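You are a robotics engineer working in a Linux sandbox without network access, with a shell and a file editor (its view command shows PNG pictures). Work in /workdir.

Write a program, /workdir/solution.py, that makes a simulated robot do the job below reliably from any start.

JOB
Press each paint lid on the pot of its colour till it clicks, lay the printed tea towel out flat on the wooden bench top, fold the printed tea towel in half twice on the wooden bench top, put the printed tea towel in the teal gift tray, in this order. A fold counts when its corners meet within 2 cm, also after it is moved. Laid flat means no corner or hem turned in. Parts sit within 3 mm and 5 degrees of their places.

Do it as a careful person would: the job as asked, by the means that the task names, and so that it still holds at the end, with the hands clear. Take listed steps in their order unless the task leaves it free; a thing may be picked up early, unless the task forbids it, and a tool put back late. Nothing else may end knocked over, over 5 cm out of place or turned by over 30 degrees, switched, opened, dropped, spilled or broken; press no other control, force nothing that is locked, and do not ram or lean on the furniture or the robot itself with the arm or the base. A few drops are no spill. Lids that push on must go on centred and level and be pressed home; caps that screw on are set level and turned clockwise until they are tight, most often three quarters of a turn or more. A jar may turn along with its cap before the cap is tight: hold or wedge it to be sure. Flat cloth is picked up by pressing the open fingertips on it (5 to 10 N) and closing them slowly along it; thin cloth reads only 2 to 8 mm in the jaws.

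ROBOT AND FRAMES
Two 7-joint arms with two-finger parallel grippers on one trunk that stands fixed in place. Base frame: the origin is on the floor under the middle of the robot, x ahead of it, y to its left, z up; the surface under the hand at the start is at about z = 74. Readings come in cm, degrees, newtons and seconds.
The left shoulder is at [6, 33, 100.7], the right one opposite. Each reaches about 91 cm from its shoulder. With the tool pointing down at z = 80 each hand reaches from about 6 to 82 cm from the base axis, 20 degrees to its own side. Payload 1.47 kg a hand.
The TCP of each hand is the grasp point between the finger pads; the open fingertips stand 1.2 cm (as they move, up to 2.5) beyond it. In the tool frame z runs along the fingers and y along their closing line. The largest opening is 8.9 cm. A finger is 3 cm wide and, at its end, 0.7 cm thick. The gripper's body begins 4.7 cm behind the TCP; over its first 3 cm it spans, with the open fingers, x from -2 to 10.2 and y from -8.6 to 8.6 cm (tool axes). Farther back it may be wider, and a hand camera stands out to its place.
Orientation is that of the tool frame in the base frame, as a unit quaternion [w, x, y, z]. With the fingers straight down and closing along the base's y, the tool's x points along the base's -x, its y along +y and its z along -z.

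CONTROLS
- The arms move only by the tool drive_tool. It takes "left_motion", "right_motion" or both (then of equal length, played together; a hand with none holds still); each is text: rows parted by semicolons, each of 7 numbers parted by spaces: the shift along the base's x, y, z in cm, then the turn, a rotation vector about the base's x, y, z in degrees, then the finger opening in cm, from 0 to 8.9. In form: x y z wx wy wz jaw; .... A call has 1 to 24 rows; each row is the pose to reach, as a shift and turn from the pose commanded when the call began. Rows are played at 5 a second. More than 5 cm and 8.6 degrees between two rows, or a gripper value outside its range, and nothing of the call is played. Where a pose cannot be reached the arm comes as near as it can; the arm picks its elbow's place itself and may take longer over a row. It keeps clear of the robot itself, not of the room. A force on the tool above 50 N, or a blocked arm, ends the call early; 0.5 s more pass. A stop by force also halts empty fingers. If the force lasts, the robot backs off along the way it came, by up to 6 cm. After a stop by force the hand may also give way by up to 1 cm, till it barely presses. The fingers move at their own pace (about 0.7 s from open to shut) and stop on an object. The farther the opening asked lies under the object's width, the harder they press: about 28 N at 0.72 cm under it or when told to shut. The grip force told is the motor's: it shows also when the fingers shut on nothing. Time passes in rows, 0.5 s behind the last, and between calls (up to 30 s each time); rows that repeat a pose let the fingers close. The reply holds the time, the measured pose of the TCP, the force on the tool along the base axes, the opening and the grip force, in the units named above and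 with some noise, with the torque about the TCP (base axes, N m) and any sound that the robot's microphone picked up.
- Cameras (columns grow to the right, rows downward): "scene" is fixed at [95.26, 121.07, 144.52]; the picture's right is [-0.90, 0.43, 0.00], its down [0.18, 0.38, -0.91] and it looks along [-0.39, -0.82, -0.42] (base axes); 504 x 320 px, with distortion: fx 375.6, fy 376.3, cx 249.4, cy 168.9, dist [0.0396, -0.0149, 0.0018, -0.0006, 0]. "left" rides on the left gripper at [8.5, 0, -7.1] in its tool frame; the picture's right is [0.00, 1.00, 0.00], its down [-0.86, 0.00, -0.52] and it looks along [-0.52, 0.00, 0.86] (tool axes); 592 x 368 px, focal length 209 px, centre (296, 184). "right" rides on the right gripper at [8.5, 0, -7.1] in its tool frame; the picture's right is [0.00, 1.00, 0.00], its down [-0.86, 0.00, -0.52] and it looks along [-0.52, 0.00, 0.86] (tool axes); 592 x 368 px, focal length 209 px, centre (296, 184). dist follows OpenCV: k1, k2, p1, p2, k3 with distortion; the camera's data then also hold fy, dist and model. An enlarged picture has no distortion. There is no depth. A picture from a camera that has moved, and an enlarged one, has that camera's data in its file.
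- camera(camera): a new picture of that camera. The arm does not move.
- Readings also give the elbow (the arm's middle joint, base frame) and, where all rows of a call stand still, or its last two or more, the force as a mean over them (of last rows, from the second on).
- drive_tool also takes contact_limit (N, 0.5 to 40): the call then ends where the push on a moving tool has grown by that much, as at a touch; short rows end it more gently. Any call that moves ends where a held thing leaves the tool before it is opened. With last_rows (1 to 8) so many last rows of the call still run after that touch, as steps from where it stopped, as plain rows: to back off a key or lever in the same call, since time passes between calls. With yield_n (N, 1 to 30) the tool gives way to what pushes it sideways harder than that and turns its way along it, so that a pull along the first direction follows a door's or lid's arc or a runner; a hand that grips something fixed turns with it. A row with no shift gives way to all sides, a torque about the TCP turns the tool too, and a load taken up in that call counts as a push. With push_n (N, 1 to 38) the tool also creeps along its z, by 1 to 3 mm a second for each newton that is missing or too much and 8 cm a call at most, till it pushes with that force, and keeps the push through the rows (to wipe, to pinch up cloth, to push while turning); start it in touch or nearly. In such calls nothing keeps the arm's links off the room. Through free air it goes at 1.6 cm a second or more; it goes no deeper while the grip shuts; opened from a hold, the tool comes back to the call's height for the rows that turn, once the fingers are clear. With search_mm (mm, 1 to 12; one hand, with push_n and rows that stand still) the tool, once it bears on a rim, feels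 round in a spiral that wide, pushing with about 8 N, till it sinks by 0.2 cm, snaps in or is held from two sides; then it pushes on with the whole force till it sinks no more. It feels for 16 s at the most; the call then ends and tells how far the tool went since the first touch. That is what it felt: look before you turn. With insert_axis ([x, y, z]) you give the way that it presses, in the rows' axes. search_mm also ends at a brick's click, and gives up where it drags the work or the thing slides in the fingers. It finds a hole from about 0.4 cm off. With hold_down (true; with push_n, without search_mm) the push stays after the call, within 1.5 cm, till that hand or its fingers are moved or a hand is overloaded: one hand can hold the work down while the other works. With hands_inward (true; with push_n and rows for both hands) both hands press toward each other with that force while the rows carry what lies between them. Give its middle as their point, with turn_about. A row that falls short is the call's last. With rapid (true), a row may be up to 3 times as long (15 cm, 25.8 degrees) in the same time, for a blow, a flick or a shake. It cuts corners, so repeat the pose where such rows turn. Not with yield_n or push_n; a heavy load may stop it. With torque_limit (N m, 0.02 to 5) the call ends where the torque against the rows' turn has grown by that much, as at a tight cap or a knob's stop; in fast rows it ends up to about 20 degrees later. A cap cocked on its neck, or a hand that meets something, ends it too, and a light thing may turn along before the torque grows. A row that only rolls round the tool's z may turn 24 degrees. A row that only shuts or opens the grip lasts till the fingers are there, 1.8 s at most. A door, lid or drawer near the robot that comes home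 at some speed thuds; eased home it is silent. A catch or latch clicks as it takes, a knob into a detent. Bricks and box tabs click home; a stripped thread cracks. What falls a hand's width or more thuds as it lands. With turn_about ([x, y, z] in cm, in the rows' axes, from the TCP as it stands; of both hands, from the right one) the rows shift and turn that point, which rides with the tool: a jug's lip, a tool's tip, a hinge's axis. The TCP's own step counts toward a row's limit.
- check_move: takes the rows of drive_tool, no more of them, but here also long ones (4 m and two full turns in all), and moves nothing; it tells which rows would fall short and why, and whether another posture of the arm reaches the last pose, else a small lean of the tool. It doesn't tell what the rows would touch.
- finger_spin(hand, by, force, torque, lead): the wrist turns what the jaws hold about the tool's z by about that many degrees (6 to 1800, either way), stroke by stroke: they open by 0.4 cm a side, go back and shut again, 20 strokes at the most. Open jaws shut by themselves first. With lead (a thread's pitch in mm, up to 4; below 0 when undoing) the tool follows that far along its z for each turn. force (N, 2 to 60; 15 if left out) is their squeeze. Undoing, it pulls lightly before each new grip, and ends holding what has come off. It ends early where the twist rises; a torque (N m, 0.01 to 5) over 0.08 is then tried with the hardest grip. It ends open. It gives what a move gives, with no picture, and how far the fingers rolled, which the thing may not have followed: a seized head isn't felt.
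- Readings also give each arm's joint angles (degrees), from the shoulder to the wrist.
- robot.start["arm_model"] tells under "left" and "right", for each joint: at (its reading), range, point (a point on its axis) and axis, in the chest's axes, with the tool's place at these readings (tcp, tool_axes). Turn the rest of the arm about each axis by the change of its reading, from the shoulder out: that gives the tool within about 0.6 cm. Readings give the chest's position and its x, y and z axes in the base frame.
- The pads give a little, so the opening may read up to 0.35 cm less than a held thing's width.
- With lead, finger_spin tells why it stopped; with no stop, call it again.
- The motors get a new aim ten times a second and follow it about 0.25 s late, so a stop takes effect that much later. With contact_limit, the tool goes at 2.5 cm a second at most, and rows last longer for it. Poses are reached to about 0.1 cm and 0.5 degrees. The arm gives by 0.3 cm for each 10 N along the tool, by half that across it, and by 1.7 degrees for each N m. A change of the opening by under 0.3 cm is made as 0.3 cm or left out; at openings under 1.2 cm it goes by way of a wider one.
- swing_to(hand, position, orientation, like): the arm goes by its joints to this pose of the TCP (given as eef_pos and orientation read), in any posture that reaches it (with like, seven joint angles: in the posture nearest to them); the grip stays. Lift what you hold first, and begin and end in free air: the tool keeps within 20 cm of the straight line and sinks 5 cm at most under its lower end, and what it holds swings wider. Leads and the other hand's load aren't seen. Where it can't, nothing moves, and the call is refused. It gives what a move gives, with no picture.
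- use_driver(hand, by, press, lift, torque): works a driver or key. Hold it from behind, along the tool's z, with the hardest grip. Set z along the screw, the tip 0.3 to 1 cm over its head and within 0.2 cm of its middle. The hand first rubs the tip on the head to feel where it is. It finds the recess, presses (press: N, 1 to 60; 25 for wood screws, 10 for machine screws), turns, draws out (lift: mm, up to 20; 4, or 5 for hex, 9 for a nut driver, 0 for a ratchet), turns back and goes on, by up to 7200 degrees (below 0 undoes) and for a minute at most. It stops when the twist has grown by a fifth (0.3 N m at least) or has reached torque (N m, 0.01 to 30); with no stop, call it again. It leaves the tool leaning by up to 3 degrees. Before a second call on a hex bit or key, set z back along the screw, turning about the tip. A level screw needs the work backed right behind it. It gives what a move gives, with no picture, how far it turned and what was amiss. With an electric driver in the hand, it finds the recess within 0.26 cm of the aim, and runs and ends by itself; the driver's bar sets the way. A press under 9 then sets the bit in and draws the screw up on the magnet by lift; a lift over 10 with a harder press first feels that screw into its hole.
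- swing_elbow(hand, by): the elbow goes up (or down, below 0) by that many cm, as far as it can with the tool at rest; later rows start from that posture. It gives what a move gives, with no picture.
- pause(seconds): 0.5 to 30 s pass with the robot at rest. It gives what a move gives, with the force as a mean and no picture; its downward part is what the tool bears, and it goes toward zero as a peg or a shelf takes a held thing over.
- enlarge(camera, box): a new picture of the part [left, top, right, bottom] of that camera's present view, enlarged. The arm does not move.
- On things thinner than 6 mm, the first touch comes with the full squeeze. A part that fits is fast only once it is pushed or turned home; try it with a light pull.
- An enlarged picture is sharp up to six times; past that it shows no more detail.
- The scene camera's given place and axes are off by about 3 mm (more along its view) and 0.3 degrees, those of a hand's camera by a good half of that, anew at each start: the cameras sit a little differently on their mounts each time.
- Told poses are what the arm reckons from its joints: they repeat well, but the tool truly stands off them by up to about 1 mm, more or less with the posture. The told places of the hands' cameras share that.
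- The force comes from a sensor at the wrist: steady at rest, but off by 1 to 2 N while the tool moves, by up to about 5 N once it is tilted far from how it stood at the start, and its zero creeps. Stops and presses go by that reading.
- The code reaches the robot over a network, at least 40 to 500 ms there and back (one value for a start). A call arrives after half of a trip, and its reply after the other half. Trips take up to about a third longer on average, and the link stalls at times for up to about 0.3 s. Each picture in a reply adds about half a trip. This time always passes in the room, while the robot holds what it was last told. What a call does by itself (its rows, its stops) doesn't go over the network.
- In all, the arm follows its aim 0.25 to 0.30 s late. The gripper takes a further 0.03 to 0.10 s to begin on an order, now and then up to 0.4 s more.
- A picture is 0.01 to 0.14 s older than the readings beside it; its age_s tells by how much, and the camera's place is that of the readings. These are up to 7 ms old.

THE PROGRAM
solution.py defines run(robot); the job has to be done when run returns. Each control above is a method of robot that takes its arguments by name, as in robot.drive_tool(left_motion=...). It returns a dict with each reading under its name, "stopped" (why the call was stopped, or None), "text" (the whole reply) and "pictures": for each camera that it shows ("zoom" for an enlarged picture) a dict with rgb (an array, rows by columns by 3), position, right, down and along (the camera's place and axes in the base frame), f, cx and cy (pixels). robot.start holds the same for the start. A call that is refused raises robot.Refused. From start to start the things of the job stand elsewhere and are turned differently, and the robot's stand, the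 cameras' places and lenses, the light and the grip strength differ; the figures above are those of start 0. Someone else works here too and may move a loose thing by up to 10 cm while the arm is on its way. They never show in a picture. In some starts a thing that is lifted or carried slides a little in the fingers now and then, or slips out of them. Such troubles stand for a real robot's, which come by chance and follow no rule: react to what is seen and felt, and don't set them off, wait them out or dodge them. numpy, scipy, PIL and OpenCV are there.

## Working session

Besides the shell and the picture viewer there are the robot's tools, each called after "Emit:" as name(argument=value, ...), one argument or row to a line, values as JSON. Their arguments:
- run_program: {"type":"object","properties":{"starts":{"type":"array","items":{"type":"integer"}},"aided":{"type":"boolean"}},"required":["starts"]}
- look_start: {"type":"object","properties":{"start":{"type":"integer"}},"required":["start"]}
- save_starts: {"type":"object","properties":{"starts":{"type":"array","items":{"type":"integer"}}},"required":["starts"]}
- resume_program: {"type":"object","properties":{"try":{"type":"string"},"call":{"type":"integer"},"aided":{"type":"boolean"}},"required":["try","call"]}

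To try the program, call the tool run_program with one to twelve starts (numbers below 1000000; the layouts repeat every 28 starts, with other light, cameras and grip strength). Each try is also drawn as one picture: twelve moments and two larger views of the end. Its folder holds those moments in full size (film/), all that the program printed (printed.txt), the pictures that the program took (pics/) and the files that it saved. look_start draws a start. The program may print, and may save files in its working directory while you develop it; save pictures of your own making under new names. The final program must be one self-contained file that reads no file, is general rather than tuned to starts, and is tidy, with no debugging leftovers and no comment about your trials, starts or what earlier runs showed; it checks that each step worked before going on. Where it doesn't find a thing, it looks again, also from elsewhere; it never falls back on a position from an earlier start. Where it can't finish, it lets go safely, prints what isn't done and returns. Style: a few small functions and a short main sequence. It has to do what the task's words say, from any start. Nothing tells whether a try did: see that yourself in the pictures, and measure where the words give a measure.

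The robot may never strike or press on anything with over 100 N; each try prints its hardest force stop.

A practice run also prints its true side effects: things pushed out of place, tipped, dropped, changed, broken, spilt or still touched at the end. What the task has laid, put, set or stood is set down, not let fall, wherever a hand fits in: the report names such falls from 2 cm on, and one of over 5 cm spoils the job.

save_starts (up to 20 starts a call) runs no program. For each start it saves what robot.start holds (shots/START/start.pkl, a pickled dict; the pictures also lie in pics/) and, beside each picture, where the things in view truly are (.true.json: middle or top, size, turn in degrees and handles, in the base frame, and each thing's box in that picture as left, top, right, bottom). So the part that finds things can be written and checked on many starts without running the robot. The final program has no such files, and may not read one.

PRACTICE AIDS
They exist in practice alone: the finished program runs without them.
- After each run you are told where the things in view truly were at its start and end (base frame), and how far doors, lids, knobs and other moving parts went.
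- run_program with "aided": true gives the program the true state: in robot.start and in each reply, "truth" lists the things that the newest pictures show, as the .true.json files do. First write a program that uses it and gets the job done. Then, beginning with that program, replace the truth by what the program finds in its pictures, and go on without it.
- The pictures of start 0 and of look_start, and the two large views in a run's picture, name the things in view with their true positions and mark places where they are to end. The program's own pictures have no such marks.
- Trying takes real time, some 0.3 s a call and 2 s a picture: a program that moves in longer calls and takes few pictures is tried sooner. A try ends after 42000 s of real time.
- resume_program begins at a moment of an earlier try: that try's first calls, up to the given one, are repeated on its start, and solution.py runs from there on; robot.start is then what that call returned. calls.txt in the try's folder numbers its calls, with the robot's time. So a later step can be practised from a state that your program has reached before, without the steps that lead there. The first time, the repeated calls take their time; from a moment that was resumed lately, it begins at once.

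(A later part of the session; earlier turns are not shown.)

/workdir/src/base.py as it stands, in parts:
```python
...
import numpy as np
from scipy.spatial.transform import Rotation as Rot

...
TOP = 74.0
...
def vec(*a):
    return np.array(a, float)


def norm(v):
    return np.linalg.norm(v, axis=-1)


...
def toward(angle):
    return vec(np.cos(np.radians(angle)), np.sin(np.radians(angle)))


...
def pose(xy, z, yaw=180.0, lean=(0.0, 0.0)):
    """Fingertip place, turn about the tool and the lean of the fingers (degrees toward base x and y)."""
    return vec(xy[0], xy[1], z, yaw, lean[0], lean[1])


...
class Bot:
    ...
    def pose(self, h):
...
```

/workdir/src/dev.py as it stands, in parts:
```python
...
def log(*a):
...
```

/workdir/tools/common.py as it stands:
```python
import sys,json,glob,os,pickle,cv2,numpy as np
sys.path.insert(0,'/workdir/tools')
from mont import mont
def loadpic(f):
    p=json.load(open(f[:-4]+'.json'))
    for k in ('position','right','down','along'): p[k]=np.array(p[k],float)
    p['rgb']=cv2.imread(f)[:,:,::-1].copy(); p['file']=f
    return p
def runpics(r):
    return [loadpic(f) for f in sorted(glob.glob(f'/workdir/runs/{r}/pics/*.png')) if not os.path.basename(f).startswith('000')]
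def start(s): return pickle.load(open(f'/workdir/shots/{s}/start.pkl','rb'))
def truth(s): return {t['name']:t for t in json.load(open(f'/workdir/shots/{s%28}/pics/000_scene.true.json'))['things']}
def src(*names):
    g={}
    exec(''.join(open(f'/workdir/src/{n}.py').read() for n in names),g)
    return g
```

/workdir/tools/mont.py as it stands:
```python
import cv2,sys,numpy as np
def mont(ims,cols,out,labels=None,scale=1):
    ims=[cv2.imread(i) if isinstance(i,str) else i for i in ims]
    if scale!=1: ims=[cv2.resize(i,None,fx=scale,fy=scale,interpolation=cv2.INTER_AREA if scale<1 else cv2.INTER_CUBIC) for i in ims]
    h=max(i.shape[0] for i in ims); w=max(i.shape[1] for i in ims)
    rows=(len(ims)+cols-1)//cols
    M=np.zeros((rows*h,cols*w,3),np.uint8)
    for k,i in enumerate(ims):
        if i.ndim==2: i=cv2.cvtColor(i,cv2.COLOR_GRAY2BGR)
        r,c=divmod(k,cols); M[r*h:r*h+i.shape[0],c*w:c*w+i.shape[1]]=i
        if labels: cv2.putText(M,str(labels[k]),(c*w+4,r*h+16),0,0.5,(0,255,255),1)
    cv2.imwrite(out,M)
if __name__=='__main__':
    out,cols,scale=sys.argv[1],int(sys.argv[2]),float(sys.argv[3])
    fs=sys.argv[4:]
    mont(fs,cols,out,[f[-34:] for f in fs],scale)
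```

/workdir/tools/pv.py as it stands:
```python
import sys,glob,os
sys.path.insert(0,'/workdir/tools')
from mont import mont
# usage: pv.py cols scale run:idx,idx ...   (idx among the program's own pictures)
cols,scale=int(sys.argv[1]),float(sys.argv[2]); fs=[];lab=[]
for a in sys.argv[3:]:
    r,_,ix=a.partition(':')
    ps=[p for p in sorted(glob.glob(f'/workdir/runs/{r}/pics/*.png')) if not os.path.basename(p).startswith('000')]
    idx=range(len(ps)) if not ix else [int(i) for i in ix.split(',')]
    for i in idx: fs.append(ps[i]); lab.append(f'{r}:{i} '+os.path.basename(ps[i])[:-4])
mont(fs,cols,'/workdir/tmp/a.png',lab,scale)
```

```bash
cd /workdir && for s in 15 27; do grep -B3 -A3 "held thing left" runs/007_start$s/log.txt | cut -c1-330; grep -B1 "NOT IN" runs/007_start$s/log.txt | cut -c150-400; done; grep -B2 -A0 "heard: pop" runs/007_*/log.txt | cut -c1-300; python3 - <<'EOF'
import glob,json,re,numpy as np
for d in sorted(glob.glob('runs/00[4567]_*')):
    last={}
    for f in sorted(glob.glob(d+'/truth*.json')):
        for t in json.load(open(f)):
            if 'centre' not in t or 'towel' in t['name']: continue
            c=np.array(t['centre'])
            if t['name'] in last and c[2]<76.5 and last[t['name']][2]<76.5 and np.linalg.norm(c-last[t['name']])>1.5: print(d,f[-8:],t['name'],last[t['name']],c,t['tilt'])
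            last[t['name']]=c
ih=[]
for d in sorted(glob.glob('runs/007_*')):
    print(d[-7:],[eval(re.search(r'inhand (\[.*?\])',l).group(1)) for l in open(d+'/log.txt') if l.startswith('PRESS ')], [eval(re.findall(r'\{.*?\}',l)[1])['tilt'] for l in open(d+'/log.txt') if l.startswith('POT ')])
EOF
```

```text
#51 [182] t=59.6  r n=1 [47.71, -38.81, 75.14, 179.66, 0.23, -0.0] F[-0.1, 0.1, -0.5] w5.96 j7=-9 | {'contact_limit': 5}  
#52 [187] t=61.2  r n=1 [47.65, -38.85, 75.15, 179.66, 0.23, -0.12] F[-0.1, 0.9, 0.1] w4.04 j7=-9 |   
#53 [192] t=62.8  r n=5 [47.67, -38.88, 84.97, 180.34, -0.12, 0.34] F[-0.1, 0.2, -0.8] w4.04 j7=-8 |   
#54 [196] t=64.1  r n=5 [59.62, -31.79, 85.44, 179.89, -0.23, -0.34] F[-0.2, 0.7, -0.1] w0.00 j7=1 |  stopped in row 4 (right hand): the held thing left the tool; the commanded pose is now the measured one ['heard: thud']
#55 [197] PIC 23 right [[76.7, 54.5, 74.1], [69.4, 55.4, 74.1], [72.6, 50.6, 74.8], [75.1, 54.3, 75.3]] 0.21 80.3
#56 [198] PIC 24 right [176, 125, 416, 274] [[76.7, 54.5, 74.1], [69.4, 55.4, 74.1], [72.6, 50.6, 74.8], [75.1, 54.3, 75.3]] 0.21 80.3
POT blue [64.4, -28.8] {'name': 'paint set', 'centre': [61.7, -34.2, 76.1], 'size': [16.4, 11.0, 4.2], 'yaw': -90.0, 'tilt': 0, 'foot_top_z': [74.0, 78.2]} {'name': 'blue paint lid', 'centre': [53.8, -35.2, 74.6], 'size': [4.1, 4.1, 1.2], 'yaw': -7.0, 'tilt': 0, 'foot_top_z': [74.0, 75.2]}
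78.2]} {'name': 'blue paint lid', 'centre': [53.8, -35.2, 74.6], 'size': [4.1, 4.1, 1.2], 'yaw': -7.0, 'tilt': 0, 'foot_top_z': [74.0, 75.2]}

#89 [516] t=149.6  r n=1 [43.27, -57.27, 74.82, 90.08, -0.01, 15.93] F[0.4, 0.0, 0.0] w6.01 j7=18 | {'contact_limit': 5}  
#90 [523] t=151.4  r n=1 [43.36, -57.2, 74.8, 90.08, 0.07, 16.01] F[0.4, 0.1, 0.1] w4.03 j7=18 |   
#91 [531] t=153.2  r n=5 [43.26, -57.42, 84.98, 89.84, -0.08, -0.08] F[0.1, -0.1, 0.2] w4.03 j7=40 |   
#92 [544] t=156.2  r n=17 [56.89, -50.57, 85.31, 181.03, -0.23, -0.23] F[0.2, -0.1, 0.2] w0.00 j7=-34 |  stopped in row 12 (right hand): the held thing left the tool; the commanded pose is now the measured one ['heard: thud']
#93 [546] PIC 39 right [[80.6, 41.1, 74.1], [73.2, 41.6, 74.1], [76.7, 36.9, 74.8], [79.0, 40.8, 75.2]] 0.21 80.3
#94 [548] PIC 40 right [176, 125, 416, 274] [[80.6, 41.1, 74.1], [73.2, 41.6, 74.1], [76.7, 36.9, 74.8], [79.0, 40.8, 75.2]] 0.21 80.3
POT yellow [62.91, -47.51] {'name': 'paint set', 'centre': [65.6, -47.7, 76.1], 'size': [16.4, 11.0, 4.2], 'yaw': -94.0, 'tilt': 0, 'foot_top_z': [74.0, 78.2]} {'name': 'yellow paint lid', 'centre': [55.1, -52.3, 75.5], 'size': [4.1, 4.1, 1.2], 'yaw': -72.0, 'tilt': 0, 'foot_top_z': [74.9, 76.1]}
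.0, 78.2]} {'name': 'yellow paint lid', 'centre': [55.1, -52.3, 75.5], 'size': [4.1, 4.1, 1.2], 'yaw': -72.0, 'tilt': 0, 'foot_top_z': [74.9, 76.1]}

runs/007_start22/log.txt-PRESSED yellow [52.1, -47.0] {'name': 'yellow paint lid', 'centre': [52.1, -47.0, 78.0], 'size': [4.1, 4.1, 1.2], 'yaw': 180.0, 'tilt': 0, 'foot_top_z': [77.4, 78.6]} {'name': 'paint set', 'centre': [54.8, -47.0, 76.1], 'size': [16.4, 11.0, 4.2], 'yaw': -90.0, 'tilt': 0, 'fo
runs/007_start22/log.txt-#98 [548] t=133.9  r n=1 [52.01, -46.94, 75.94, 179.66, -0.23, -0.8] F[-0.2, 1.7, -0.4] w4.44 j7=15 |   
runs/007_start22/log.txt:#99 [553] t=135.4  r n=4 [52.2, -47.15, 85.54, 179.77, 0.23, -0.92] F[0.0, 0.0, 0.0] w4.60 j7=7 |   ['heard: pop']
--
runs/007_start7/log.txt-PRESSED yellow [57.6, -64.11] {'name': 'yellow paint lid', 'centre': [57.6, -64.1, 78.0], 'size': [4.1, 4.1, 1.2], 'yaw': 43.0, 'tilt': 0, 'foot_top_z': [77.4, 78.6]} {'name': 'paint set', 'centre': [60.3, -64.2, 76.1], 'size': [16.4, 11.0, 4.2], 'yaw': -92.0, 'tilt': 0, 'foo
runs/007_start7/log.txt-#119 [447] t=132.6  r n=1 [57.99, -64.11, 76.81, 178.05, 0.45, -0.35] F[-0.2, 2.3, 1.9] w4.45 j7=-39 |   
runs/007_start7/log.txt:#120 [458] t=134.8  r n=4 [57.2, -64.21, 83.98, 178.17, -0.57, 0.12] F[-0.1, 0.7, -0.2] w4.56 j7=-37 |   ['heard: pop']
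runs/006_start12 009.json yellow paint lid [ 41.4 -17.4  74.6] [ 39.9 -17.5  74.6] 0
runs/006_start13 012.json blue paint lid [ 31.9 -26.4  74.6] [ 43.6 -23.8  74.6] 0
runs/006_start21 022.json blue paint lid [ 31.4 -40.5  74.6] [ 29.9 -41.8  74.6] 0
runs/006_start21 024.json teal gift tray [40.4 21.4 75.7] [41.4 23.6 75.7] 0
runs/006_start25 018.json yellow paint lid [ 41.2 -24.9  74.6] [ 37.1 -22.6  74.6] 0
runs/006_start3 006.json black paint lid [ 35.2 -26.8  74.6] [ 35. -28.  76.] 95
runs/006_start3 009.json black paint lid [ 35. -28.  76.] [ 32.5 -25.6  74.6] 180
runs/006_start3 015.json yellow paint lid [ 24.8 -36.6  74.6] [ 23.  -38.2  74.6] 0
runs/006_start3 015.json black paint lid [ 32.5 -25.6  74.6] [ 30.2 -25.9  74.6] 180
runs/006_start3 018.json green paint lid [ 47.4 -32.   74.6] [ 45.5 -31.8  74.6] 0
runs/006_start5 009.json black paint lid [ 40.5 -16.4  74.6] [ 38.6 -16.4  74.6] 0
runs/006_start8 018.json orange paint lid [ 48.7 -31.4  74.6] [ 46.9 -31.7  74.6] 0
runs/007_start15 023.json blue paint lid [ 47.7 -38.9  75.5] [ 53.8 -35.2  74.6] 0
runs/007_start18 039.json yellow paint lid [ 51.9 -64.4  75.5] [ 46.8 -62.8  75.5] 0
runs/007_start27 039.json yellow paint lid [ 43.3 -57.4  75.2] [ 55.1 -52.3  75.5] 0
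runs/007_start7 023.json blue paint lid [ 45.3 -62.2  75.5] [ 40.1 -62.9  75.5] 0
_start0 [[-0.05, -0.13, 0.38], [0.13, -0.08, 0.52], [-0.03, -0.09, 0.33], [0.03, -0.08, 0.49], [-0.01, -0.14, 0.48], [-0.02, -0.01, 0.31]] [1, 0, 0, 0, 0, 1]
start11 [[-0.01, 0.11, 0.24], [0.05, 0.14, 0.29], [0.04, 0.07, 0.33], [-0.04, -0.0, 0.31], [0.03, 0.04, 0.47], [0.04, 0.05, 0.53]] [0, 0, 1, 1, 1, 1]
start15 [[-0.03, 0.05, 0.5], [0.11, 0.09, 0.32], [0.05, 0.02, 0.35], [-0.03, 0.09, 0.46], [-0.04, 0.04, 0.35]] [0, 0, 0, 0, 0, 0]
start18 [[0.18, -0.09, 0.62], [0.1, 0.09, 0.22], [-0.05, 0.16, 0.39], [0.03, 0.05, 0.29], [-0.1, 0.05, 0.37], [-0.03, 0.04, 0.4]] [0, 1, 0, 9, 0, 0]
_start2 [[0.0, 0.11, 0.4], [-0.02, -0.04, 0.29], [0.12, 0.11, 0.39], [0.02, 0.01, 0.32], [-0.12, -0.13, 0.4], [0.01, 0.08, 0.47]] [0, 0, 0, 1, 0, 1]
start20 [[-0.01, 0.04, 0.33], [0.02, -0.0, 0.45], [-0.05, -0.05, 0.28], [0.01, 0.06, 0.41], [-0.1, -0.1, 0.34], [-0.05, -0.03, 0.3]] [0, 22, 0, 23, 0, 0]
start22 [[0.16, 0.13, 0.58], [0.0, 0.16, 0.39], [-0.0, 0.14, 0.45], [0.06, 0.0, 0.52], [0.06, 0.05, 0.33], [-0.0, 0.09, 0.39]] [0, 0, 0, 0, 0, 0]
start23 [[0.02, -0.0, 0.33], [-0.04, 0.03, 0.53], [-0.0, -0.03, 0.45], [-0.1, 0.05, 0.35], [0.05, 0.04, 0.41], [-0.03, -0.07, 0.51]] [0, 0, 0, 1, 1, 0]
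start25 [[-0.08, 0.05, 0.39], [-0.01, 0.14, 0.25], [-0.08, 0.07, 0.32], [0.07, -0.03, 0.43], [0.03, -0.03, 0.43], [0.05, 0.09, 0.37]] [22, 0, 1, 1, 0, 0]
start27 [[-0.1, -0.06, 0.41], [-0.05, -0.08, 0.24], [-0.02, -0.02, 0.56], [0.05, 0.03, 0.39], [0.08, 0.03, 0.41]] [0, 0, 0, 8, 0, 0]
_start7 [[0.16, 0.15, 0.19], [-0.08, 0.16, 0.33], [-0.08, 0.12, 0.39], [0.15, 0.06, 0.36], [0.06, 0.09, 0.3], [-0.0, 0.04, 0.35]] [15, 0, 1, 0, 0, 0]
_start9 [[-0.02, 0.06, 0.35], [-0.06, -0.01, 0.32], [0.01, 0.06, 0.42], [-0.05, 0.05, 0.37], [-0.12, -0.07, 0.39], [0.04, -0.01, 0.5]] [1, 0, 0, 0, 0, 0]
```

```bash
cd /workdir
cat > src/geom.py <<'EOF'


def project(pic, points):
    d = np.asarray(points, float) - pic["position"]
    depth = np.maximum(d @ pic["along"], 1e-3)
    return np.stack([pic["cx"] + pic["f"] * (d @ pic["right"]) / depth,
                     pic["cy"] + pic["f"] * (d @ pic["down"]) / depth], -1) - 0.5


def locate(pic, pixels, z):
    """Where the rays of these pixels meet the level plane at height z."""
    px = np.asarray(pixels, float) + 0.5
    ray = (pic["along"] + (px[..., :1] - pic["cx"]) / pic["f"] * pic["right"]
           + (px[..., 1:] - pic["cy"]) / pic["f"] * pic["down"])
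    return pic["position"] + ray * (z - pic["position"][2]) / np.minimum(ray[..., 2:], -1e-3)


def sample(image, pixels):
    px = np.float32(pixels)
    return cv2.remap(image, px[..., 0], px[..., 1], cv2.INTER_LINEAR)


def lab(rgb):
    return cv2.cvtColor(np.float32(rgb) / 255, cv2.COLOR_RGB2Lab)


class Plan:
    """A picture redrawn as seen from above on the level z; rows run along x, columns along y."""

    def __init__(self, pic, z, low, high, cell):
        self.low, self.cell = np.asarray(low, float), cell
        x, y = np.meshgrid(*(np.arange(a, b, cell) for a, b in zip(low, high)), indexing="ij")
        self.xy = np.dstack([x, y])
        px = project(pic, np.dstack([x, y, np.full(x.shape, z)]))
        self.rgb = sample(np.float32(pic["rgb"]), px)
        self.seen = sample(np.ones(pic["rgb"].shape[:2], np.float32), px) > 0.99

    def around(self, image, radius):
        """The image's values at this distance from each cell, in 16 directions."""
        shifts = [toward(a) * radius / self.cell for a in np.arange(16) * 22.5]
        return np.array([cv2.warpAffine(image, np.float32([[1, 0, -v], [0, 1, -u]]), image.shape[1::-1]) for u, v in shifts])

    def peaks(self, score, least, apart):
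        top = (score == ndi.maximum_filter(score, int(2 * apart / self.cell))) & (score > least)
        return sorted(zip(*np.nonzero(top)), key=lambda i: -score[i])
EOF
sed -i 's/^from scipy.spatial.transform import Rotation as Rot/from scipy import ndimage as ndi\nfrom scipy.optimize import least_squares, linear_sum_assignment\nfrom scipy.spatial.transform import Rotation as Rot/' src/base.py
cat > src/lidsee.py <<'EOF'


LID_RADIUS, LID_HEIGHT = 2.05, 1.2
RIM_INNER, RIM_OUTER, POT_TOP = 1.5, 1.77, TOP + 4.2
HUES = {"red": -2, "orange": 22, "yellow": 46, "green": 130, "blue": 224, "black": None}


def hue_and_saturation(rgb):
    hsv = cv2.cvtColor(np.float32(rgb).reshape(-1, 1, 3) / 255, cv2.COLOR_RGB2HSV).reshape(np.shape(rgb))
    return hsv[..., 0], hsv[..., 1]


def paint_of(plan, i, radius):
    """The colour of the least glaring part of a round patch."""
    rgb = plan.rgb[norm(plan.xy - plan.xy[i]) < radius]
    return rgb[rgb.min(1) <= np.percentile(rgb.min(1), 35)].mean(0)


def spot_pots(pic, low, high):
    plan = Plan(pic, POT_TOP, low, high, 0.15)
    white = np.log(cv2.GaussianBlur(plan.rgb.min(2), (0, 0), 0.7) + 20)
    rim = plan.around(white, 1.62)
    score = np.sqrt(np.clip(rim - plan.around(white, 1.1), 0, 0.5) * np.clip(rim - plan.around(white, 2.3), 0, 0.5))
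    score = np.sort(score, 0)[:10].mean(0)
    return [(plan.xy[i], paint_of(plan, i, 1.1), score[i]) for i in plan.peaks(score, 0.03, 2)]


def spot_lids(pic, low, high):
    plan = Plan(pic, TOP + 1.2, low, high, 0.25)
    colour = lab(cv2.GaussianBlur(plan.rgb, (0, 0), 0.8)) * np.float32([0.6, 1, 1])
    inner = plan.around(colour, 1.45)
    contrast = np.sort(norm(inner - plan.around(colour, 3.0)), 0)[1:5].mean(0)
    score = contrast / (norm(inner - colour).mean(0) + 4) * ndi.binary_erosion(plan.seen, iterations=8)
    return [(plan.xy[i], paint_of(plan, i, 1.1), score[i]) for i in plan.peaks(score, 0.6, 2)]
EOF
cat > tmp/t.py <<'EOF'
import sys; sys.path.insert(0,'tools')
from common import *
import time
g=src('base','geom','lidsee'); globals().update(g)
order = ["black", "orange", "blue", "green", "yellow", "red"]
P={c:[] for c in order}; Lc={c:[] for c in order}
for d in sorted(glob.glob('runs/007_*')):
    s=int(d.split('start')[-1])
    ps=[p for p in sorted(glob.glob(d+'/pics/*.png')) if not os.path.basename(p).startswith('000')]
    T={}
    for k in range(3): T.update({t['name']:t for t in json.load(open(d+'/truth%03d.json'%k))})
    for k in (0,1,2):
        pic=loadpic(ps[k])
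        t0=time.time()
        pots=spot_pots(pic,(15,-95),(85,0)); lids=spot_lids(pic,(15,-95),(85,0))
        c=np.array(T['paint set']['centre'][:2])
        out=[];used=set();out2=[];used2=set()
        for i,col in enumerate(order):
            p=c+[2.7 if i<3 else -2.7,5.4*(i%3-1)]
            m=[j for j,q in enumerate(pots) if norm(q[0]-p)<1]
            if m: used.add(m[0]); out.append('%.2f'%pots[m[0]][2]); P[col].append([*hue_and_saturation(pots[m[0]][1]),pots[m[0]][1].max()])
            else: out.append('--')
            p=np.array(T[col+' paint lid']['centre'][:2])
            m=[j for j,q in enumerate(lids) if norm(q[0]-p)<1.5]
            if m: used2.add(m[0]); out2.append('%.1f'%lids[m[0]][2]); Lc[col].append([*hue_and_saturation(lids[m[0]][1]),lids[m[0]][1].max()])
            else: out2.append('--')
        print(s,k,*out,'fp',['%.2f'%q[2] for j,q in enumerate(pots) if j not in used][:1],'|',*out2,'fp',[(q[0].round().tolist(),'%.1f'%q[2]) for j,q in enumerate(lids) if j not in used2][:2])
print(time.time()-t0)
for D in (P,Lc):
    for c in order:
        a=np.array(D[c],float); a[:,0]=(a[:,0]+60)%360-60
        print(c,a.min(0).round(2),np.median(a,0).round(2),a.max(0).round(2))
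EOF
python3 tmp/t.py
```

```text
0 0 0.41 0.36 0.44 0.36 0.35 0.41 fp ['0.06'] | 3.3 5.7 8.6 5.8 6.4 4.5 fp [([64.0, -50.0], '1.3'), ([62.0, -47.0], '1.2')]
0 1 0.43 0.40 0.38 0.47 0.41 0.44 fp ['0.04'] | 1.7 4.7 5.6 5.6 4.3 4.9 fp [([63.0, -38.0], '1.3'), ([63.0, -50.0], '1.2')]
0 2 0.45 0.42 0.41 0.48 0.46 0.48 fp ['0.03'] | 2.3 6.8 9.7 5.8 5.1 6.2 fp [([63.0, -38.0], '1.5'), ([63.0, -50.0], '1.4')]
11 0 0.43 0.34 0.44 0.38 0.30 0.41 fp ['0.08'] | 2.7 5.9 8.6 5.4 6.8 5.8 fp [([24.0, -45.0], '1.6'), ([24.0, -41.0], '1.2')]
11 1 0.48 0.42 0.42 0.49 0.44 0.45 fp ['0.04'] | 2.9 5.1 5.8 6.3 2.2 5.1 fp [([63.0, -54.0], '1.5'), ([26.0, -2.0], '1.3')]
11 2 0.47 0.43 0.43 0.49 0.47 0.46 fp [] | 3.3 7.0 8.0 6.5 2.9 5.8 fp [([63.0, -54.0], '1.6'), ([63.0, -64.0], '1.4')]
15 0 0.48 0.43 0.49 0.48 0.45 0.48 fp ['0.08'] | 3.5 6.5 8.2 6.5 7.1 6.6 fp [([24.0, -41.0], '1.6'), ([64.0, -39.0], '1.3')]
15 1 0.42 0.42 0.49 0.44 0.43 0.48 fp ['0.08'] | 2.9 4.9 7.7 5.0 5.0 5.2 fp [([63.0, -38.0], '1.5'), ([63.0, -27.0], '1.3')]
15 2 0.39 0.42 0.48 0.44 0.43 0.45 fp ['0.05'] | 3.5 7.3 9.8 7.0 6.2 7.0 fp [([63.0, -38.0], '1.7'), ([63.0, -27.0], '1.4')]
18 0 0.42 0.36 0.46 0.38 0.33 0.47 fp ['0.08'] | 3.3 5.3 7.2 5.6 5.1 4.6 fp [([70.0, -70.0], '1.2'), ([68.0, -62.0], '1.2')]
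18 1 0.31 0.16 0.07 0.50 0.49 0.49 fp ['0.07'] | 4.1 6.2 6.3 3.6 6.7 5.2 fp [([68.0, -59.0], '2.9'), ([68.0, -71.0], '2.0')]
18 2 0.31 0.24 0.06 0.50 0.50 0.50 fp ['0.04'] | -- 8.4 10.0 5.0 8.3 5.4 fp [([68.0, -59.0], '3.1'), ([68.0, -71.0], '2.1')]
2 0 0.34 0.30 0.34 0.29 0.27 0.37 fp ['0.04'] | 3.4 4.4 8.4 5.2 6.0 5.1 fp [([59.0, -65.0], '1.1'), ([29.0, -56.0], '1.0')]
2 1 0.49 0.45 0.46 0.44 0.41 0.43 fp ['0.04'] | 2.9 4.1 5.6 3.8 4.9 1.8 fp [([44.0, -55.0], '1.1'), ([58.0, -54.0], '1.0')]
2 2 0.49 0.49 0.48 0.50 0.49 0.48 fp ['0.04'] | 3.2 5.5 8.6 2.1 7.1 -- fp [([58.0, -54.0], '1.2'), ([58.0, -64.0], '1.1')]
20 0 0.44 0.41 0.50 0.46 0.41 0.45 fp ['0.04'] | 3.2 5.5 8.2 3.7 7.1 5.2 fp [([59.0, -54.0], '1.2'), ([57.0, -46.0], '1.0')]
20 1 0.49 0.47 0.47 0.48 0.39 0.48 fp ['0.15'] | 2.7 2.1 7.6 4.7 6.0 5.6 fp [([58.0, -43.0], '1.2'), ([58.0, -54.0], '1.0')]
20 2 0.49 0.45 0.46 0.49 0.42 0.47 fp ['0.05'] | -- -- 9.6 6.1 8.3 7.0 fp [([58.0, -43.0], '1.4'), ([58.0, -54.0], '1.1')]
22 0 0.47 0.36 0.49 0.47 0.36 0.46 fp ['0.08'] | 3.4 5.0 7.7 6.6 3.5 6.2 fp [([57.0, -47.0], '1.4'), ([59.0, -55.0], '1.3')]
22 1 0.47 0.43 0.47 0.49 0.35 0.46 fp ['0.08'] | 2.8 5.6 6.7 4.9 6.4 4.3 fp [([58.0, -43.0], '1.3'), ([52.0, -54.0], '1.0')]
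22 2 0.48 0.44 0.45 0.49 0.40 0.47 fp ['0.06'] | 3.8 7.5 9.4 6.4 7.3 5.6 fp [([58.0, -43.0], '1.4'), ([52.0, -54.0], '1.2')]
23 0 0.43 0.34 0.43 0.37 0.33 0.47 fp ['0.15'] | 3.1 2.0 9.6 5.5 4.9 6.0 fp [([70.0, -44.0], '1.4'), ([68.0, -42.0], '1.1')]
23 1 0.07 -- 0.09 0.41 0.43 0.48 fp ['0.07'] | 2.8 5.8 7.3 4.8 8.6 4.5 fp [([68.0, -44.0], '3.0'), ([68.0, -32.0], '2.7')]
23 2 0.09 0.07 0.13 0.41 0.47 0.48 fp ['0.05'] | 3.3 6.8 9.9 6.6 8.9 6.3 fp [([68.0, -44.0], '3.0'), ([68.0, -32.0], '2.7')]
25 0 0.45 0.42 0.48 0.47 0.46 0.49 fp ['0.10'] | 3.6 5.9 6.7 5.1 8.5 5.6 fp [([70.0, -44.0], '1.4'), ([70.0, -32.0], '1.1')]
25 1 0.19 0.13 0.18 0.44 0.42 0.46 fp ['0.17'] | 3.0 5.5 8.0 4.8 6.8 5.9 fp [([69.0, -44.0], '2.5'), ([69.0, -32.0], '2.1')]
25 2 0.18 0.12 0.16 0.45 0.44 0.46 fp ['0.05'] | 3.1 7.7 10.0 5.1 7.3 6.2 fp [([69.0, -44.0], '2.7'), ([69.0, -32.0], '2.1')]
27 0 0.44 0.29 0.48 0.43 0.32 0.43 fp ['0.05'] | 2.7 4.7 5.8 5.0 4.5 5.6 fp [([70.0, -54.0], '1.3'), ([67.0, -46.0], '1.1')]
27 1 -- -- -- 0.48 0.43 0.45 fp [] | 2.7 4.7 8.4 3.1 4.2 4.1 fp [([68.0, -55.0], '3.5'), ([68.0, -43.0], '2.7')]
27 2 0.05 -- -- 0.48 0.44 0.45 fp [] | 2.8 5.1 10.4 3.6 5.2 5.6 fp [([68.0, -54.0], '3.3'), ([68.0, -43.0], '2.8')]
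7 0 0.47 0.40 0.49 0.42 0.33 0.41 fp ['0.12'] | 3.9 5.4 9.5 5.9 7.4 4.5 fp [([24.0, -46.0], '1.7'), ([65.0, -70.0], '1.3')]
7 1 0.49 0.45 0.39 0.50 0.48 0.49 fp ['0.14'] | 2.3 4.7 8.4 5.1 6.1 6.5 fp [([63.0, -60.0], '1.6'), ([63.0, -70.0], '1.3')]
7 2 0.49 0.47 0.39 0.50 0.48 0.48 fp ['0.08'] | 2.8 6.7 11.9 7.9 8.4 1.6 fp [([63.0, -60.0], '1.7'), ([29.0, -90.0], '1.7')]
9 0 0.32 0.29 0.37 0.28 0.31 0.38 fp ['0.06'] | 3.0 4.0 6.1 5.4 6.1 4.4 fp [([59.0, -65.0], '1.0'), ([60.0, -54.0], '0.9')]
9 1 0.49 0.47 0.49 0.42 0.45 0.45 fp ['0.05'] | 2.7 4.6 5.1 1.1 4.5 4.4 fp [([58.0, -54.0], '1.1'), ([58.0, -65.0], '1.0')]
9 2 0.50 0.50 0.49 0.50 0.49 0.49 fp ['0.04'] | 3.7 6.9 7.9 -- 5.9 6.1 fp [([58.0, -54.0], '1.4'), ([58.0, -65.0], '1.1')]
0.4177570343017578
black [-5.746e+01  1.000e-02  4.037e+01] [2.1873e+02 8.0000e-02 5.9520e+01] [2.9834e+02 1.6000e-01 1.9638e+02]
orange [ 20.01   0.28 168.5 ] [ 23.02   0.71 225.18] [ 32.83   0.78 253.14]
blue [2.2254e+02 2.0000e-01 1.2199e+02] [224.22   0.61 173.81] [231.74   0.66 222.91]
green [121.88   0.4  112.47] [127.96   0.47 138.2 ] [136.28   0.52 152.85]
yellow [ 42.45   0.61 179.7 ] [ 45.88   0.74 218.87] [ 49.29   0.8  247.08]
red [ -3.21   0.57 151.61] [  1.22   0.65 186.31] [  3.34   0.72 211.81]
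black [-5.834e+01  3.000e-02  4.092e+01] [2.4651e+02 1.1000e-01 6.3480e+01] [2.8866e+02 2.0000e-01 1.2023e+02]
orange [ 15.4    0.52 163.58] [ 21.96   0.7  213.49] [ 24.38   0.78 243.39]
blue [223.06   0.42 137.55] [225.58   0.56 178.69] [230.62   0.67 210.63]
green [115.3    0.27 112.65] [133.58   0.42 136.13] [146.63   0.52 183.96]
yellow [ 38.     0.45 184.5 ] [ 45.62   0.65 215.55] [ 48.18   0.76 253.11]
red [ -5.96   0.47 157.15] [ -2.27   0.58 187.94] [  4.31   0.7  223.3 ]
```

```bash
cd /workdir && python3 tools/pv.py 3 0.8 007_start27:2,8,16 007_start23:2,8,24 007_start20:12,14,16
```

```text
(no output)
```

View /workdir/tmp/a.png

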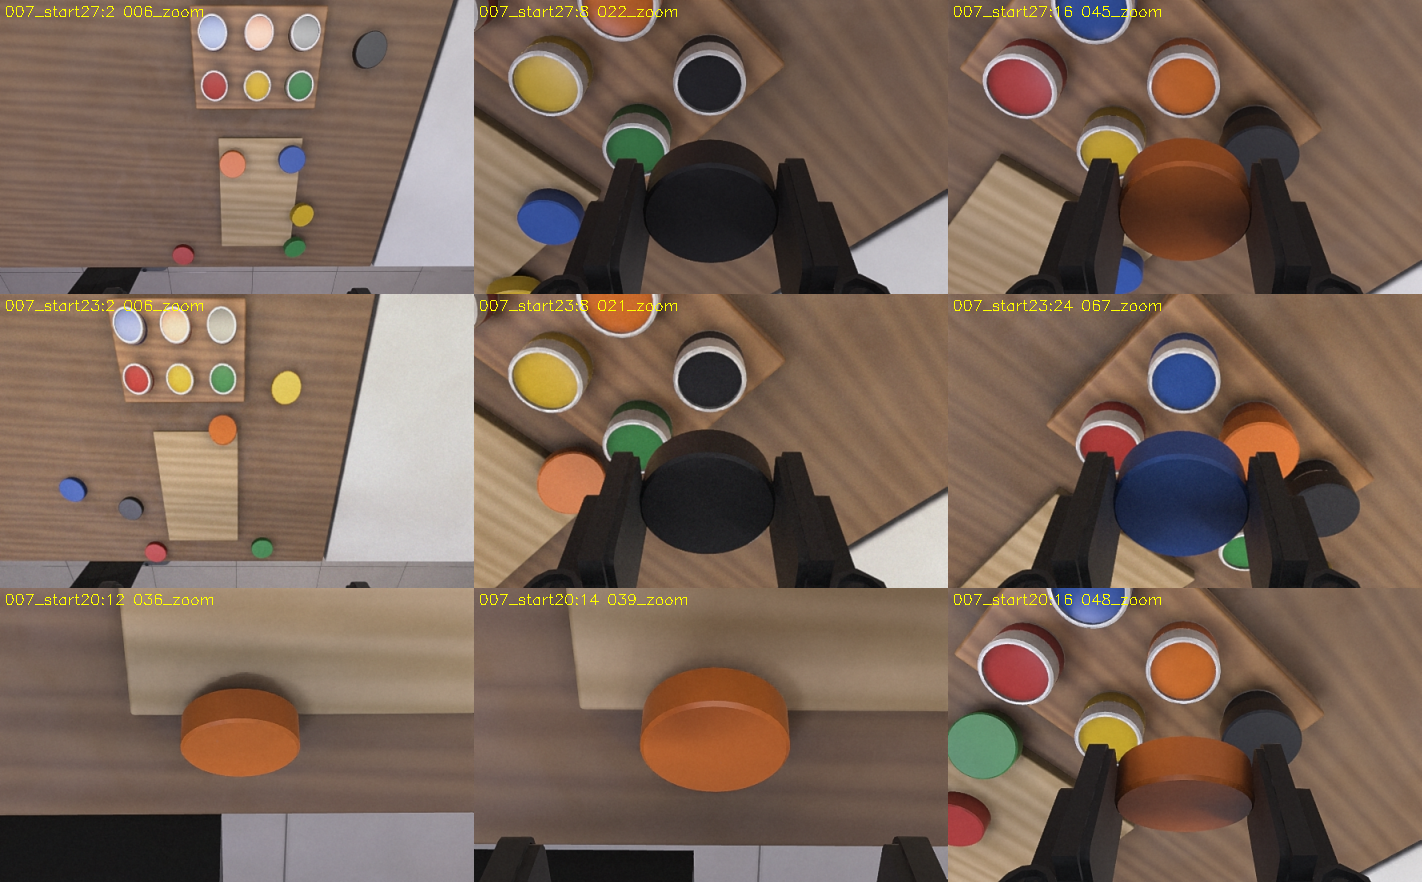

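```bash
cd /workdir && cat >> src/geom.py <<'EOF'


def maximise(score, guess, spread, rounds=12, count=300):
    """Cross-entropy search; score rates a whole array of candidates at once."""
    random = np.random.default_rng(0)
    best, cover = np.asarray(guess, float), np.diag(np.square(spread, dtype=float))
    for _ in range(rounds):
        tries = np.vstack([best, random.multivariate_normal(best, cover, count)])
        elite = tries[np.argsort(-score(tries))[:count // 8]]
        cover = 0.3 * cover + 0.7 * np.cov(elite.T)
        best = elite[0]
    return best
EOF
cat >> src/lidsee.py <<'EOF'


def round_edge(pic, image, discs, radius, near, far, step):
    """Outward steps of the image along each disc's outline, which lies at height near on the camera's side and far on the other.

    A disc is x, y, z and the lean of its axis as in a pose."""
    axes = Rot.from_rotvec(np.c_[discs[:, 4], -discs[:, 3], 0 * discs[:, 3]], degrees=True).as_matrix()
    out = np.einsum("nij,jk->nki", axes[..., :2], toward(np.arange(0, 360, 7.5)))
    facing = np.einsum("nki,ni->nk", out, pic["position"] - discs[:, :3]) > radius
    middle = discs[:, None, :3] + np.where(facing, near, far)[..., None] * axes[:, None, :, 2]
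    px = project(pic, middle + radius * out)
    way = px - project(pic, middle)
    way *= step / norm(way)[..., None]
    return sample(image, px + way) - sample(image, px - way)


def fit_disc(pic, image, rate, guess, spread):
    """Coarse to fine; returns the disc and how well its outline shows."""
    disc, spread = vec(*guess), vec(*spread)
    scale = pic["f"] / norm(disc[:3] - pic["position"])
    for blur, share in ((0.2, 1), (0.08, 0.35), (0.035, 0.15)):
        soft = cv2.GaussianBlur(image, (0, 0), blur * scale)
        disc = maximise(lambda d: rate(soft, d, 1.2 * blur * scale) - 0.003 * (((d - guess) / (spread + 1e-6)) ** 2).sum(1), disc, spread * share)
    return disc, rate(soft, disc[None], 1.2 * blur * scale)[0]


def fit_lid(pic, guess, spread):
    def rate(image, discs, step):
        return np.tanh(norm(round_edge(pic, image, discs, LID_RADIUS, -LID_HEIGHT / 2, LID_HEIGHT / 2 - 0.08, step)) / 0.6).mean(1)
    image = np.log(np.float32(pic["rgb"]) + 12)
    return fit_disc(pic, image - 0.55 * image.mean(2, keepdims=True), rate, guess, spread)


def fit_rim(pic, xy):
    def rate(image, discs, step):
        inner, outer = (np.tanh(round_edge(pic, image, discs, r, 0, 0, step) / 70).mean(1) for r in (RIM_INNER, RIM_OUTER))
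        return (inner - outer) / 2
    return fit_disc(pic, np.float32(pic["rgb"].min(2)), rate, vec(*xy, POT_TOP, 0, 0), (0.1, 0.1, 0.2, 0, 0))
EOF
cat > tmp/t.py <<'EOF'
import sys,re; sys.path.insert(0,'tools')
from common import *
import time
g=src('base','geom','lidsee'); globals().update(g)
np.set_printoptions(precision=2,suppress=True,linewidth=200)
rng=np.random.default_rng(1)
E=[];R=[]
for d in sorted(glob.glob('runs/007_*')):
    ps=[p for p in sorted(glob.glob(d+'/pics/*.png')) if not os.path.basename(p).startswith('000')]
    e0=len(E)
    for l in open(d+'/log.txt'):
        m=re.search(r'PIC (\d+)',l)
        if m: k=int(m.group(1))
        m=re.search(r' r n=\d+ (\[.*?\])',l)
        if m: P=np.array(eval(m.group(1)))
        if l.startswith('LIDHOVER'):
            t=eval(re.findall(r'\{.*?\}',l)[0]); pic=loadpic(ps[k])
            g0=locate(pic,project(pic,np.array(t['centre'])),75.1)+[*rng.normal(0,0.25,2),0]
            t0=time.time()
            disc,q=fit_lid(pic,vec(*g0,0,0),(0.4,0.4,0.5,12,12))
            e=np.r_[disc[:3]-t['centre'],norm(disc[3:])-t['tilt'],q]; E.append(e)
            if norm(e[:3])>0.5 or abs(e[3])>4: print('HOV',d,k,l.split()[1],e,t['tilt'])
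        if l.startswith('POT '):
            t=eval(re.findall(r'\{.*?\}',l)[1]); pic=loadpic(ps[k]); pot=np.array(eval(re.search(r'\[.*?\]',l).group(0)))
            if t['centre'][2]<80: continue
            disc,q=fit_lid(pic,vec(*(P[:3]+[0,0,0.35]),0,0),(0.25,0.25,0.3,10,10))
            sp=spot_pots(pic,pot-4,pot+4); 
            rim,qr=fit_rim(pic,min(sp,key=lambda s:norm(s[0]-pot))[0])
            A=np.array([[*toward(P[3]),0],[*toward(P[3]+90),0],[0,0,1]])
            el=A@(disc[:3]-t['centre']); er=A@(rim[:3]-[*pot,78.2])
            r=np.r_[el,er,el-er,norm(disc[3:])-t['tilt'],q,qr]; R.append(r)
            if norm(r[6:8])>0.2 or abs(r[9])>3: print('POT',d,k,l.split()[1],r)
    print(d,np.median(E[e0:],0),np.median(R[-5:],0))
print(time.time()-t0)
for a in (E,R): print(np.median(a,0),np.std(a,0),np.min(a,0),sep='\n')
EOF
python3 tmp/t.py
```

```text
HOV runs/007_start0 6 black [-0.11  0.06 -0.59  0.18  0.44] 22
HOV runs/007_start0 14 orange [-0.3   0.09 -0.4   0.63  0.52] 0
POT runs/007_start0 16 orange [-0.21 -0.07  0.71 -1.46  0.75 -0.29  1.25 -0.82  1.   23.82  0.37  0.02]
HOV runs/007_start0 22 blue [-0.38  0.12 -0.42  0.43  0.58] 0Traceback (most recent call last):
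  File "/workdir/tmp/t.py", line 28, in <module>
    rim,qr=fit_rim(pic,min(sp,key=lambda s:norm(s[0]-pot))[0])
                       ~~~^^^^^^^^^^^^^^^^^^^^^^^^^^^^^^^^
ValueError: min() iterable argument is empty
```

```bash
cd /workdir && ls runs/007_start0/pics | head -50 | tr '\n' ' '; for f in $(ls runs/007_start0/pics/*zoom.json | sed -n '4p;9p'); do echo $f; cat $f; echo; done; grep -A1 -B3 "^POT orange" runs/007_start0/log.txt | cut -c1-200; python3 tools/pv.py 3 0.6 007_start0:8,16,24
```

```text
000_left.json 000_left.png 000_right.json 000_right.png 000_scene.json 000_scene.png 002_right.json 002_right.png 005_right.json 005_right.png 006_zoom.json 006_zoom.png 008_right.json 008_right.png 009_zoom.json 009_zoom.png 012_right.json 012_right.png 013_zoom.json 013_zoom.png 020_right.json 020_right.png 022_zoom.json 022_zoom.png 028_zoom.json 028_zoom.png 032_zoom.json 032_zoom.png 034_right.json 034_right.png 035_zoom.json 035_zoom.png 038_right.json 038_right.png 039_zoom.json 039_zoom.png 047_right.json 047_right.png 048_zoom.json 048_zoom.png 054_zoom.json 054_zoom.png 058_zoom.json 058_zoom.png 060_right.json 060_right.png 061_zoom.json 061_zoom.png 063_right.json 063_right.png runs/007_start0/pics/022_zoom.json
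{"position": [71.52, -49.09, 94.93], "right": [0.0031, -1.0, 0.008], "down": [-0.8558, 0.0014, 0.5172], "along": [-0.5172, -0.0085, -0.8558], "f": 515.8, "cx": 296.0, "cy": 145.8, "age_s": 0.052}
runs/007_start0/pics/048_zoom.json
{"position": [71.51, -43.85, 95.1], "right": [0.0027, -1.0, 0.0004], "down": [-0.8558, -0.0021, 0.5174], "along": [-0.5174, -0.0017, -0.8558], "f": 515.8, "cx": 296.0, "cy": 145.8, "age_s": 0.026}
#37 [162] t=53.2  r n=8 [62.97, -43.92, 85.58, 180.11, 0.0, 0.0] F[0.2, 0.0, -0.2] w4.03 j7=10 |   
#38 [164] PIC 15 right [[74.9, 43.7, 74.1], [67.6, 44.2, 74.1], [71.0, 39.6, 74.8], [73.3, 43.3, 75.2]] 0.21 80.3
#39 [166] PIC 16 right [176, 125, 416, 274] [[74.9, 43.7, 74.1], [67.6, 44.2, 74.1], [71.0, 39.6, 74.8], [73.3, 43.3, 75.2]] 0.21 80.3
POT orange [63.0, -43.8] {'name': 'paint set', 'centre': [60.3, -43.8, 76.1], 'size': [16.4, 11.0, 4.2], 'yaw': -90.0, 'tilt': 0, 'foot_top_z': [74.0, 78.2]} {'name': 'orange paint lid', 'centre': [63
#40 [174] t=56.6  r n=3 [62.9, -43.74, 78.71, 180.11, 0.0, 0.0] F[0.0, 0.1, 0.1] w4.03 j7=14 |   
```

View /workdir/tmp/a.png

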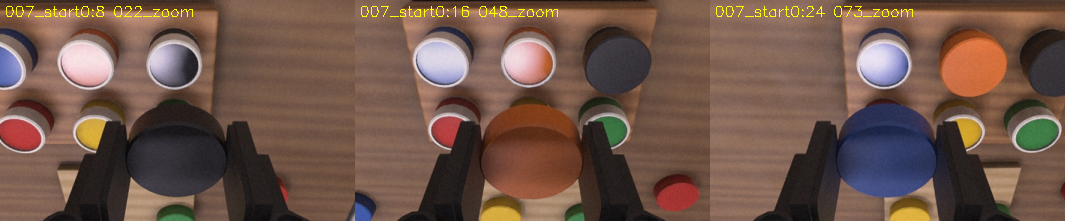

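```bash
cd /workdir && python3 - <<'EOF'
s=open('src/lidsee.py').read()
s=s[:s.index('def fit_lid')]+'''def fit_lid(pic, guess, spread):
    def rate(image, discs, step):
        top = LID_HEIGHT / 2 - 0.08
        outline, face = (np.sqrt(np.tanh(norm(round_edge(pic, image, discs, LID_RADIUS, near, top, step)) / 0.5)).mean(1) for near in (-LID_HEIGHT / 2, top))
        return 0.7 * outline + 0.3 * face
    image = np.log(np.float32(pic["rgb"]) + 12)
    return fit_disc(pic, image - 0.55 * image.mean(2, keepdims=True), rate, guess, spread)


def fit_rim(pic, xy):
    def rate(image, discs, step):
        inner, outer = (np.tanh(round_edge(pic, image, discs, r, 0, 0, step) / 50).mean(1) for r in (RIM_INNER, RIM_OUTER))
        return 0.25 * inner - 0.75 * outer
    return fit_disc(pic, np.float32(pic["rgb"].min(2)), rate, vec(*xy, POT_TOP, 0, 0), (0.6, 0.6, 0.2, 0, 0))
'''
open('src/lidsee.py','w').write(s)
s=open('tmp/t.py').read()
s=s.replace("sp=spot_pots(pic,pot-4,pot+4); ","pass").replace("min(sp,key=lambda s:norm(s[0]-pot))[0]","pot+rng.normal(0,0.4,2)").replace("norm(e[:3])>0.5","norm(e[:3])>0.8")
open('tmp/t.py','w').write(s)
EOF
python3 tmp/t.py
```

```text
HOV runs/007_start0 6 black [ -0.02   0.07  -0.67 -20.68   0.67] 22
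HOV runs/007_start0 14 orange [-0.25  0.09 -0.49 19.95  0.74] 0
POT runs/007_start0 16 orange [ 0.44 -0.17 -0.62  0.35 -0.18 -0.62  0.09  0.01 -0.   23.76  0.61  0.7 ]
HOV runs/007_start0 38 yellow [-0.27  0.16 -0.52 20.75  0.69] 0
HOV runs/007_start0 46 red [-0.32  0.16 -0.47 21.29  0.69] 0
runs/007_start0 [-0.29  0.13 -0.49 10.18  0.7 ] [ 0.38 -0.13 -0.33  0.35 -0.14 -0.56  0.04  0.01  0.27  0.34  0.75  0.72]
HOV runs/007_start11 6 black [-0.2   0.04 -0.75 22.16  0.66] 0
HOV runs/007_start11 14 orange [-0.16  0.13 -0.62 19.57  0.74] 0
HOV runs/007_start11 22 blue [  0.12  -0.04  -0.79 -13.05   0.79] 17
HOV runs/007_start11 38 yellow [  0.01   0.11  -0.73 -12.67   0.8 ] 17
HOV runs/007_start11 46 red [  0.08  -0.04  -0.69 -21.25   0.74] 22
runs/007_start11 [-0.07  0.06 -0.71 -6.14  0.74] [ 0.28 -0.08 -0.45  0.3  -0.1  -0.74 -0.03  0.02  0.29 -0.15  0.76  0.85]
HOV runs/007_start15 6 black [ 0.06  0.09 -0.41 19.91  0.69] 0
HOV runs/007_start15 14 orange [ 0.12  0.16 -0.34 19.7   0.75] 0
HOV runs/007_start15 36 yellow [ 0.1   0.1  -0.39 19.51  0.71] 0
HOV runs/007_start15 44 red [ 0.04  0.04 -0.42 22.11  0.7 ] 0
runs/007_start15 [ 0.05  0.1  -0.36 19.6   0.72] [ 0.03 -0.11 -0.15  0.07 -0.12 -0.48 -0.04  0.02  0.33  0.29  0.75  0.85]
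HOV runs/007_start18 6 black [-0.26 -0.03 -0.54 22.1   0.65] 0
HOV runs/007_start18 14 orange [-0.29 -0.01 -0.51 21.2   0.7 ] 0
POT runs/007_start18 16 orange [ 0.53  0.02 -0.58  0.4  -0.01 -0.56  0.14  0.03 -0.02 29.99  0.62  0.71]
HOV runs/007_start18 30 green [-0.15  0.02 -0.56 -9.45  0.7 ] 16
HOV runs/007_start18 38 yellow [-0.3   0.   -0.51 21.48  0.7 ] 0
HOV runs/007_start18 42 yellow [-0.32 -0.03 -0.51 20.81  0.71] 0
runs/007_start18 [-0.29  0.   -0.51 20.81  0.7 ] [ 0.37  0.02 -0.25  0.4   0.01 -0.56 -0.02  0.03  0.31  0.33  0.77  0.76]
HOV runs/007_start2 6 black [-0.34 -0.15 -0.7  22.16  0.64] 0
HOV runs/007_start2 14 orange [-0.28 -0.1  -0.59 21.56  0.65] 0
HOV runs/007_start2 46 red [ -0.06  -0.12  -0.71 -16.2    0.73] 19
runs/007_start2 [-0.32 -0.1  -0.62  0.81  0.72] [ 0.34  0.1  -0.44  0.4   0.11 -0.68 -0.01  0.01  0.24  0.4   0.73  0.81]
HOV runs/007_start20 6 black [-0.09  0.01 -0.48 20.32  0.72] 0
HOV runs/007_start20 30 green [-0.4   0.01 -0.7  -4.05  0.75] 23
HOV runs/007_start20 46 red [-0.1  -0.   -0.44 20.23  0.71] 0
runs/007_start20 [-0.14 -0.   -0.44  0.58  0.76] [ 0.2   0.01 -0.22  0.21 -0.04 -0.56 -0.04  0.06  0.35  0.11  0.76  0.85]
HOV runs/007_start22 6 black [-0.23  0.32 -0.5  21.47  0.68] 0
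HOV runs/007_start22 14 orange [-0.28  0.2  -0.52 21.64  0.74] 0
runs/007_start22 [-0.3   0.28 -0.37  0.22  0.73] [ 0.28 -0.25 -0.26  0.33 -0.27 -0.55 -0.05  0.02  0.3   0.41  0.75  0.81]
HOV runs/007_start23 14 orange [-0.67  0.18 -0.24 -4.29  0.57] 26
runs/007_start23 [-0.39  0.14 -0.52  0.66  0.75] [ 0.37 -0.12 -0.44  0.41 -0.15 -0.73 -0.05 -0.04  0.3   0.58  0.76  0.86]
HOV runs/007_start25 14 orange [ 0.33  0.08 -0.12 19.48  0.77] 0
POT runs/007_start25 16 orange [ 0.02 -0.04 -0.41 -0.21  0.01 -0.26  0.23 -0.04 -0.15 24.72  0.58  0.69]
POT runs/007_start25 40 yellow [ 0.16  0.06 -0.71 -0.2  -0.08 -0.26  0.36  0.13 -0.45 29.49  0.59  0.8 ]
POT runs/007_start25 48 red [-0.22 -0.04 -0.27 -0.13 -0.1  -0.29 -0.09  0.05  0.03 19.46  0.59  0.8 ]
runs/007_start25 [ 0.26  0.07 -0.11  0.29  0.78] [-0.21 -0.04 -0.27 -0.2  -0.05 -0.26  0.01 -0.01  0.03 19.46  0.59  0.79]
HOV runs/007_start27 6 black [-0.49 -0.02 -0.84 22.75  0.65] 0
HOV runs/007_start27 14 orange [-0.38  0.08 -0.71 20.83  0.69] 0
HOV runs/007_start27 22 blue [-0.44  0.06 -0.7   1.04  0.81] 0
HOV runs/007_start27 38 yellow [ 0.04  0.66 -0.51  0.09  0.74] 16
runs/007_start27 [-0.41  0.07 -0.66  0.79  0.72] [ 0.46 -0.06 -0.5   0.44 -0.03 -0.8   0.02 -0.02  0.29  0.26  0.79  0.83]
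HOV runs/007_start7 6 black [-0.25 -0.09 -0.47  7.24  0.52] 15
HOV runs/007_start7 14 orange [-0.17 -0.1  -0.26 20.28  0.72] 0
POT runs/007_start7 16 orange [ 0.11  0.22 -0.27  0.21  0.19 -0.28 -0.1   0.03  0.02 18.7   0.61  0.58]
HOV runs/007_start7 50 red [-0.23 -0.28 -0.32 23.09  0.7 ] 0
runs/007_start7 [-0.22 -0.14 -0.25  0.65  0.72] [ 0.23  0.22 -0.01  0.22  0.19 -0.31 -0.    0.01  0.29  0.53  0.78  0.66]
HOV runs/007_start9 6 black [-0.01 -0.03 -0.36 20.84  0.63] 0
HOV runs/007_start9 14 orange [-0.01 -0.03 -0.25 20.62  0.7 ] 0
runs/007_start9 [-0.04  0.01 -0.22  0.7   0.72] [ 0.13 -0.02 -0.16  0.06 -0.01 -0.41  0.03  0.01  0.26  0.57  0.72  0.77]
0.7088468074798584
[-0.22  0.04 -0.47  0.62  0.73]
[ 0.2   0.15  0.19 11.75  0.06]
[ -0.67  -0.28  -0.84 -21.25   0.52]
[ 0.29 -0.05 -0.28  0.3  -0.05 -0.56 -0.    0.01  0.29  0.33  0.76  0.8 ]
[0.17 0.12 0.17 0.18 0.12 0.16 0.07 0.04 0.13 6.9  0.06 0.06]
[-0.24 -0.28 -0.71 -0.25 -0.3  -0.82 -0.11 -0.09 -0.45 -1.11  0.58  0.58]
```

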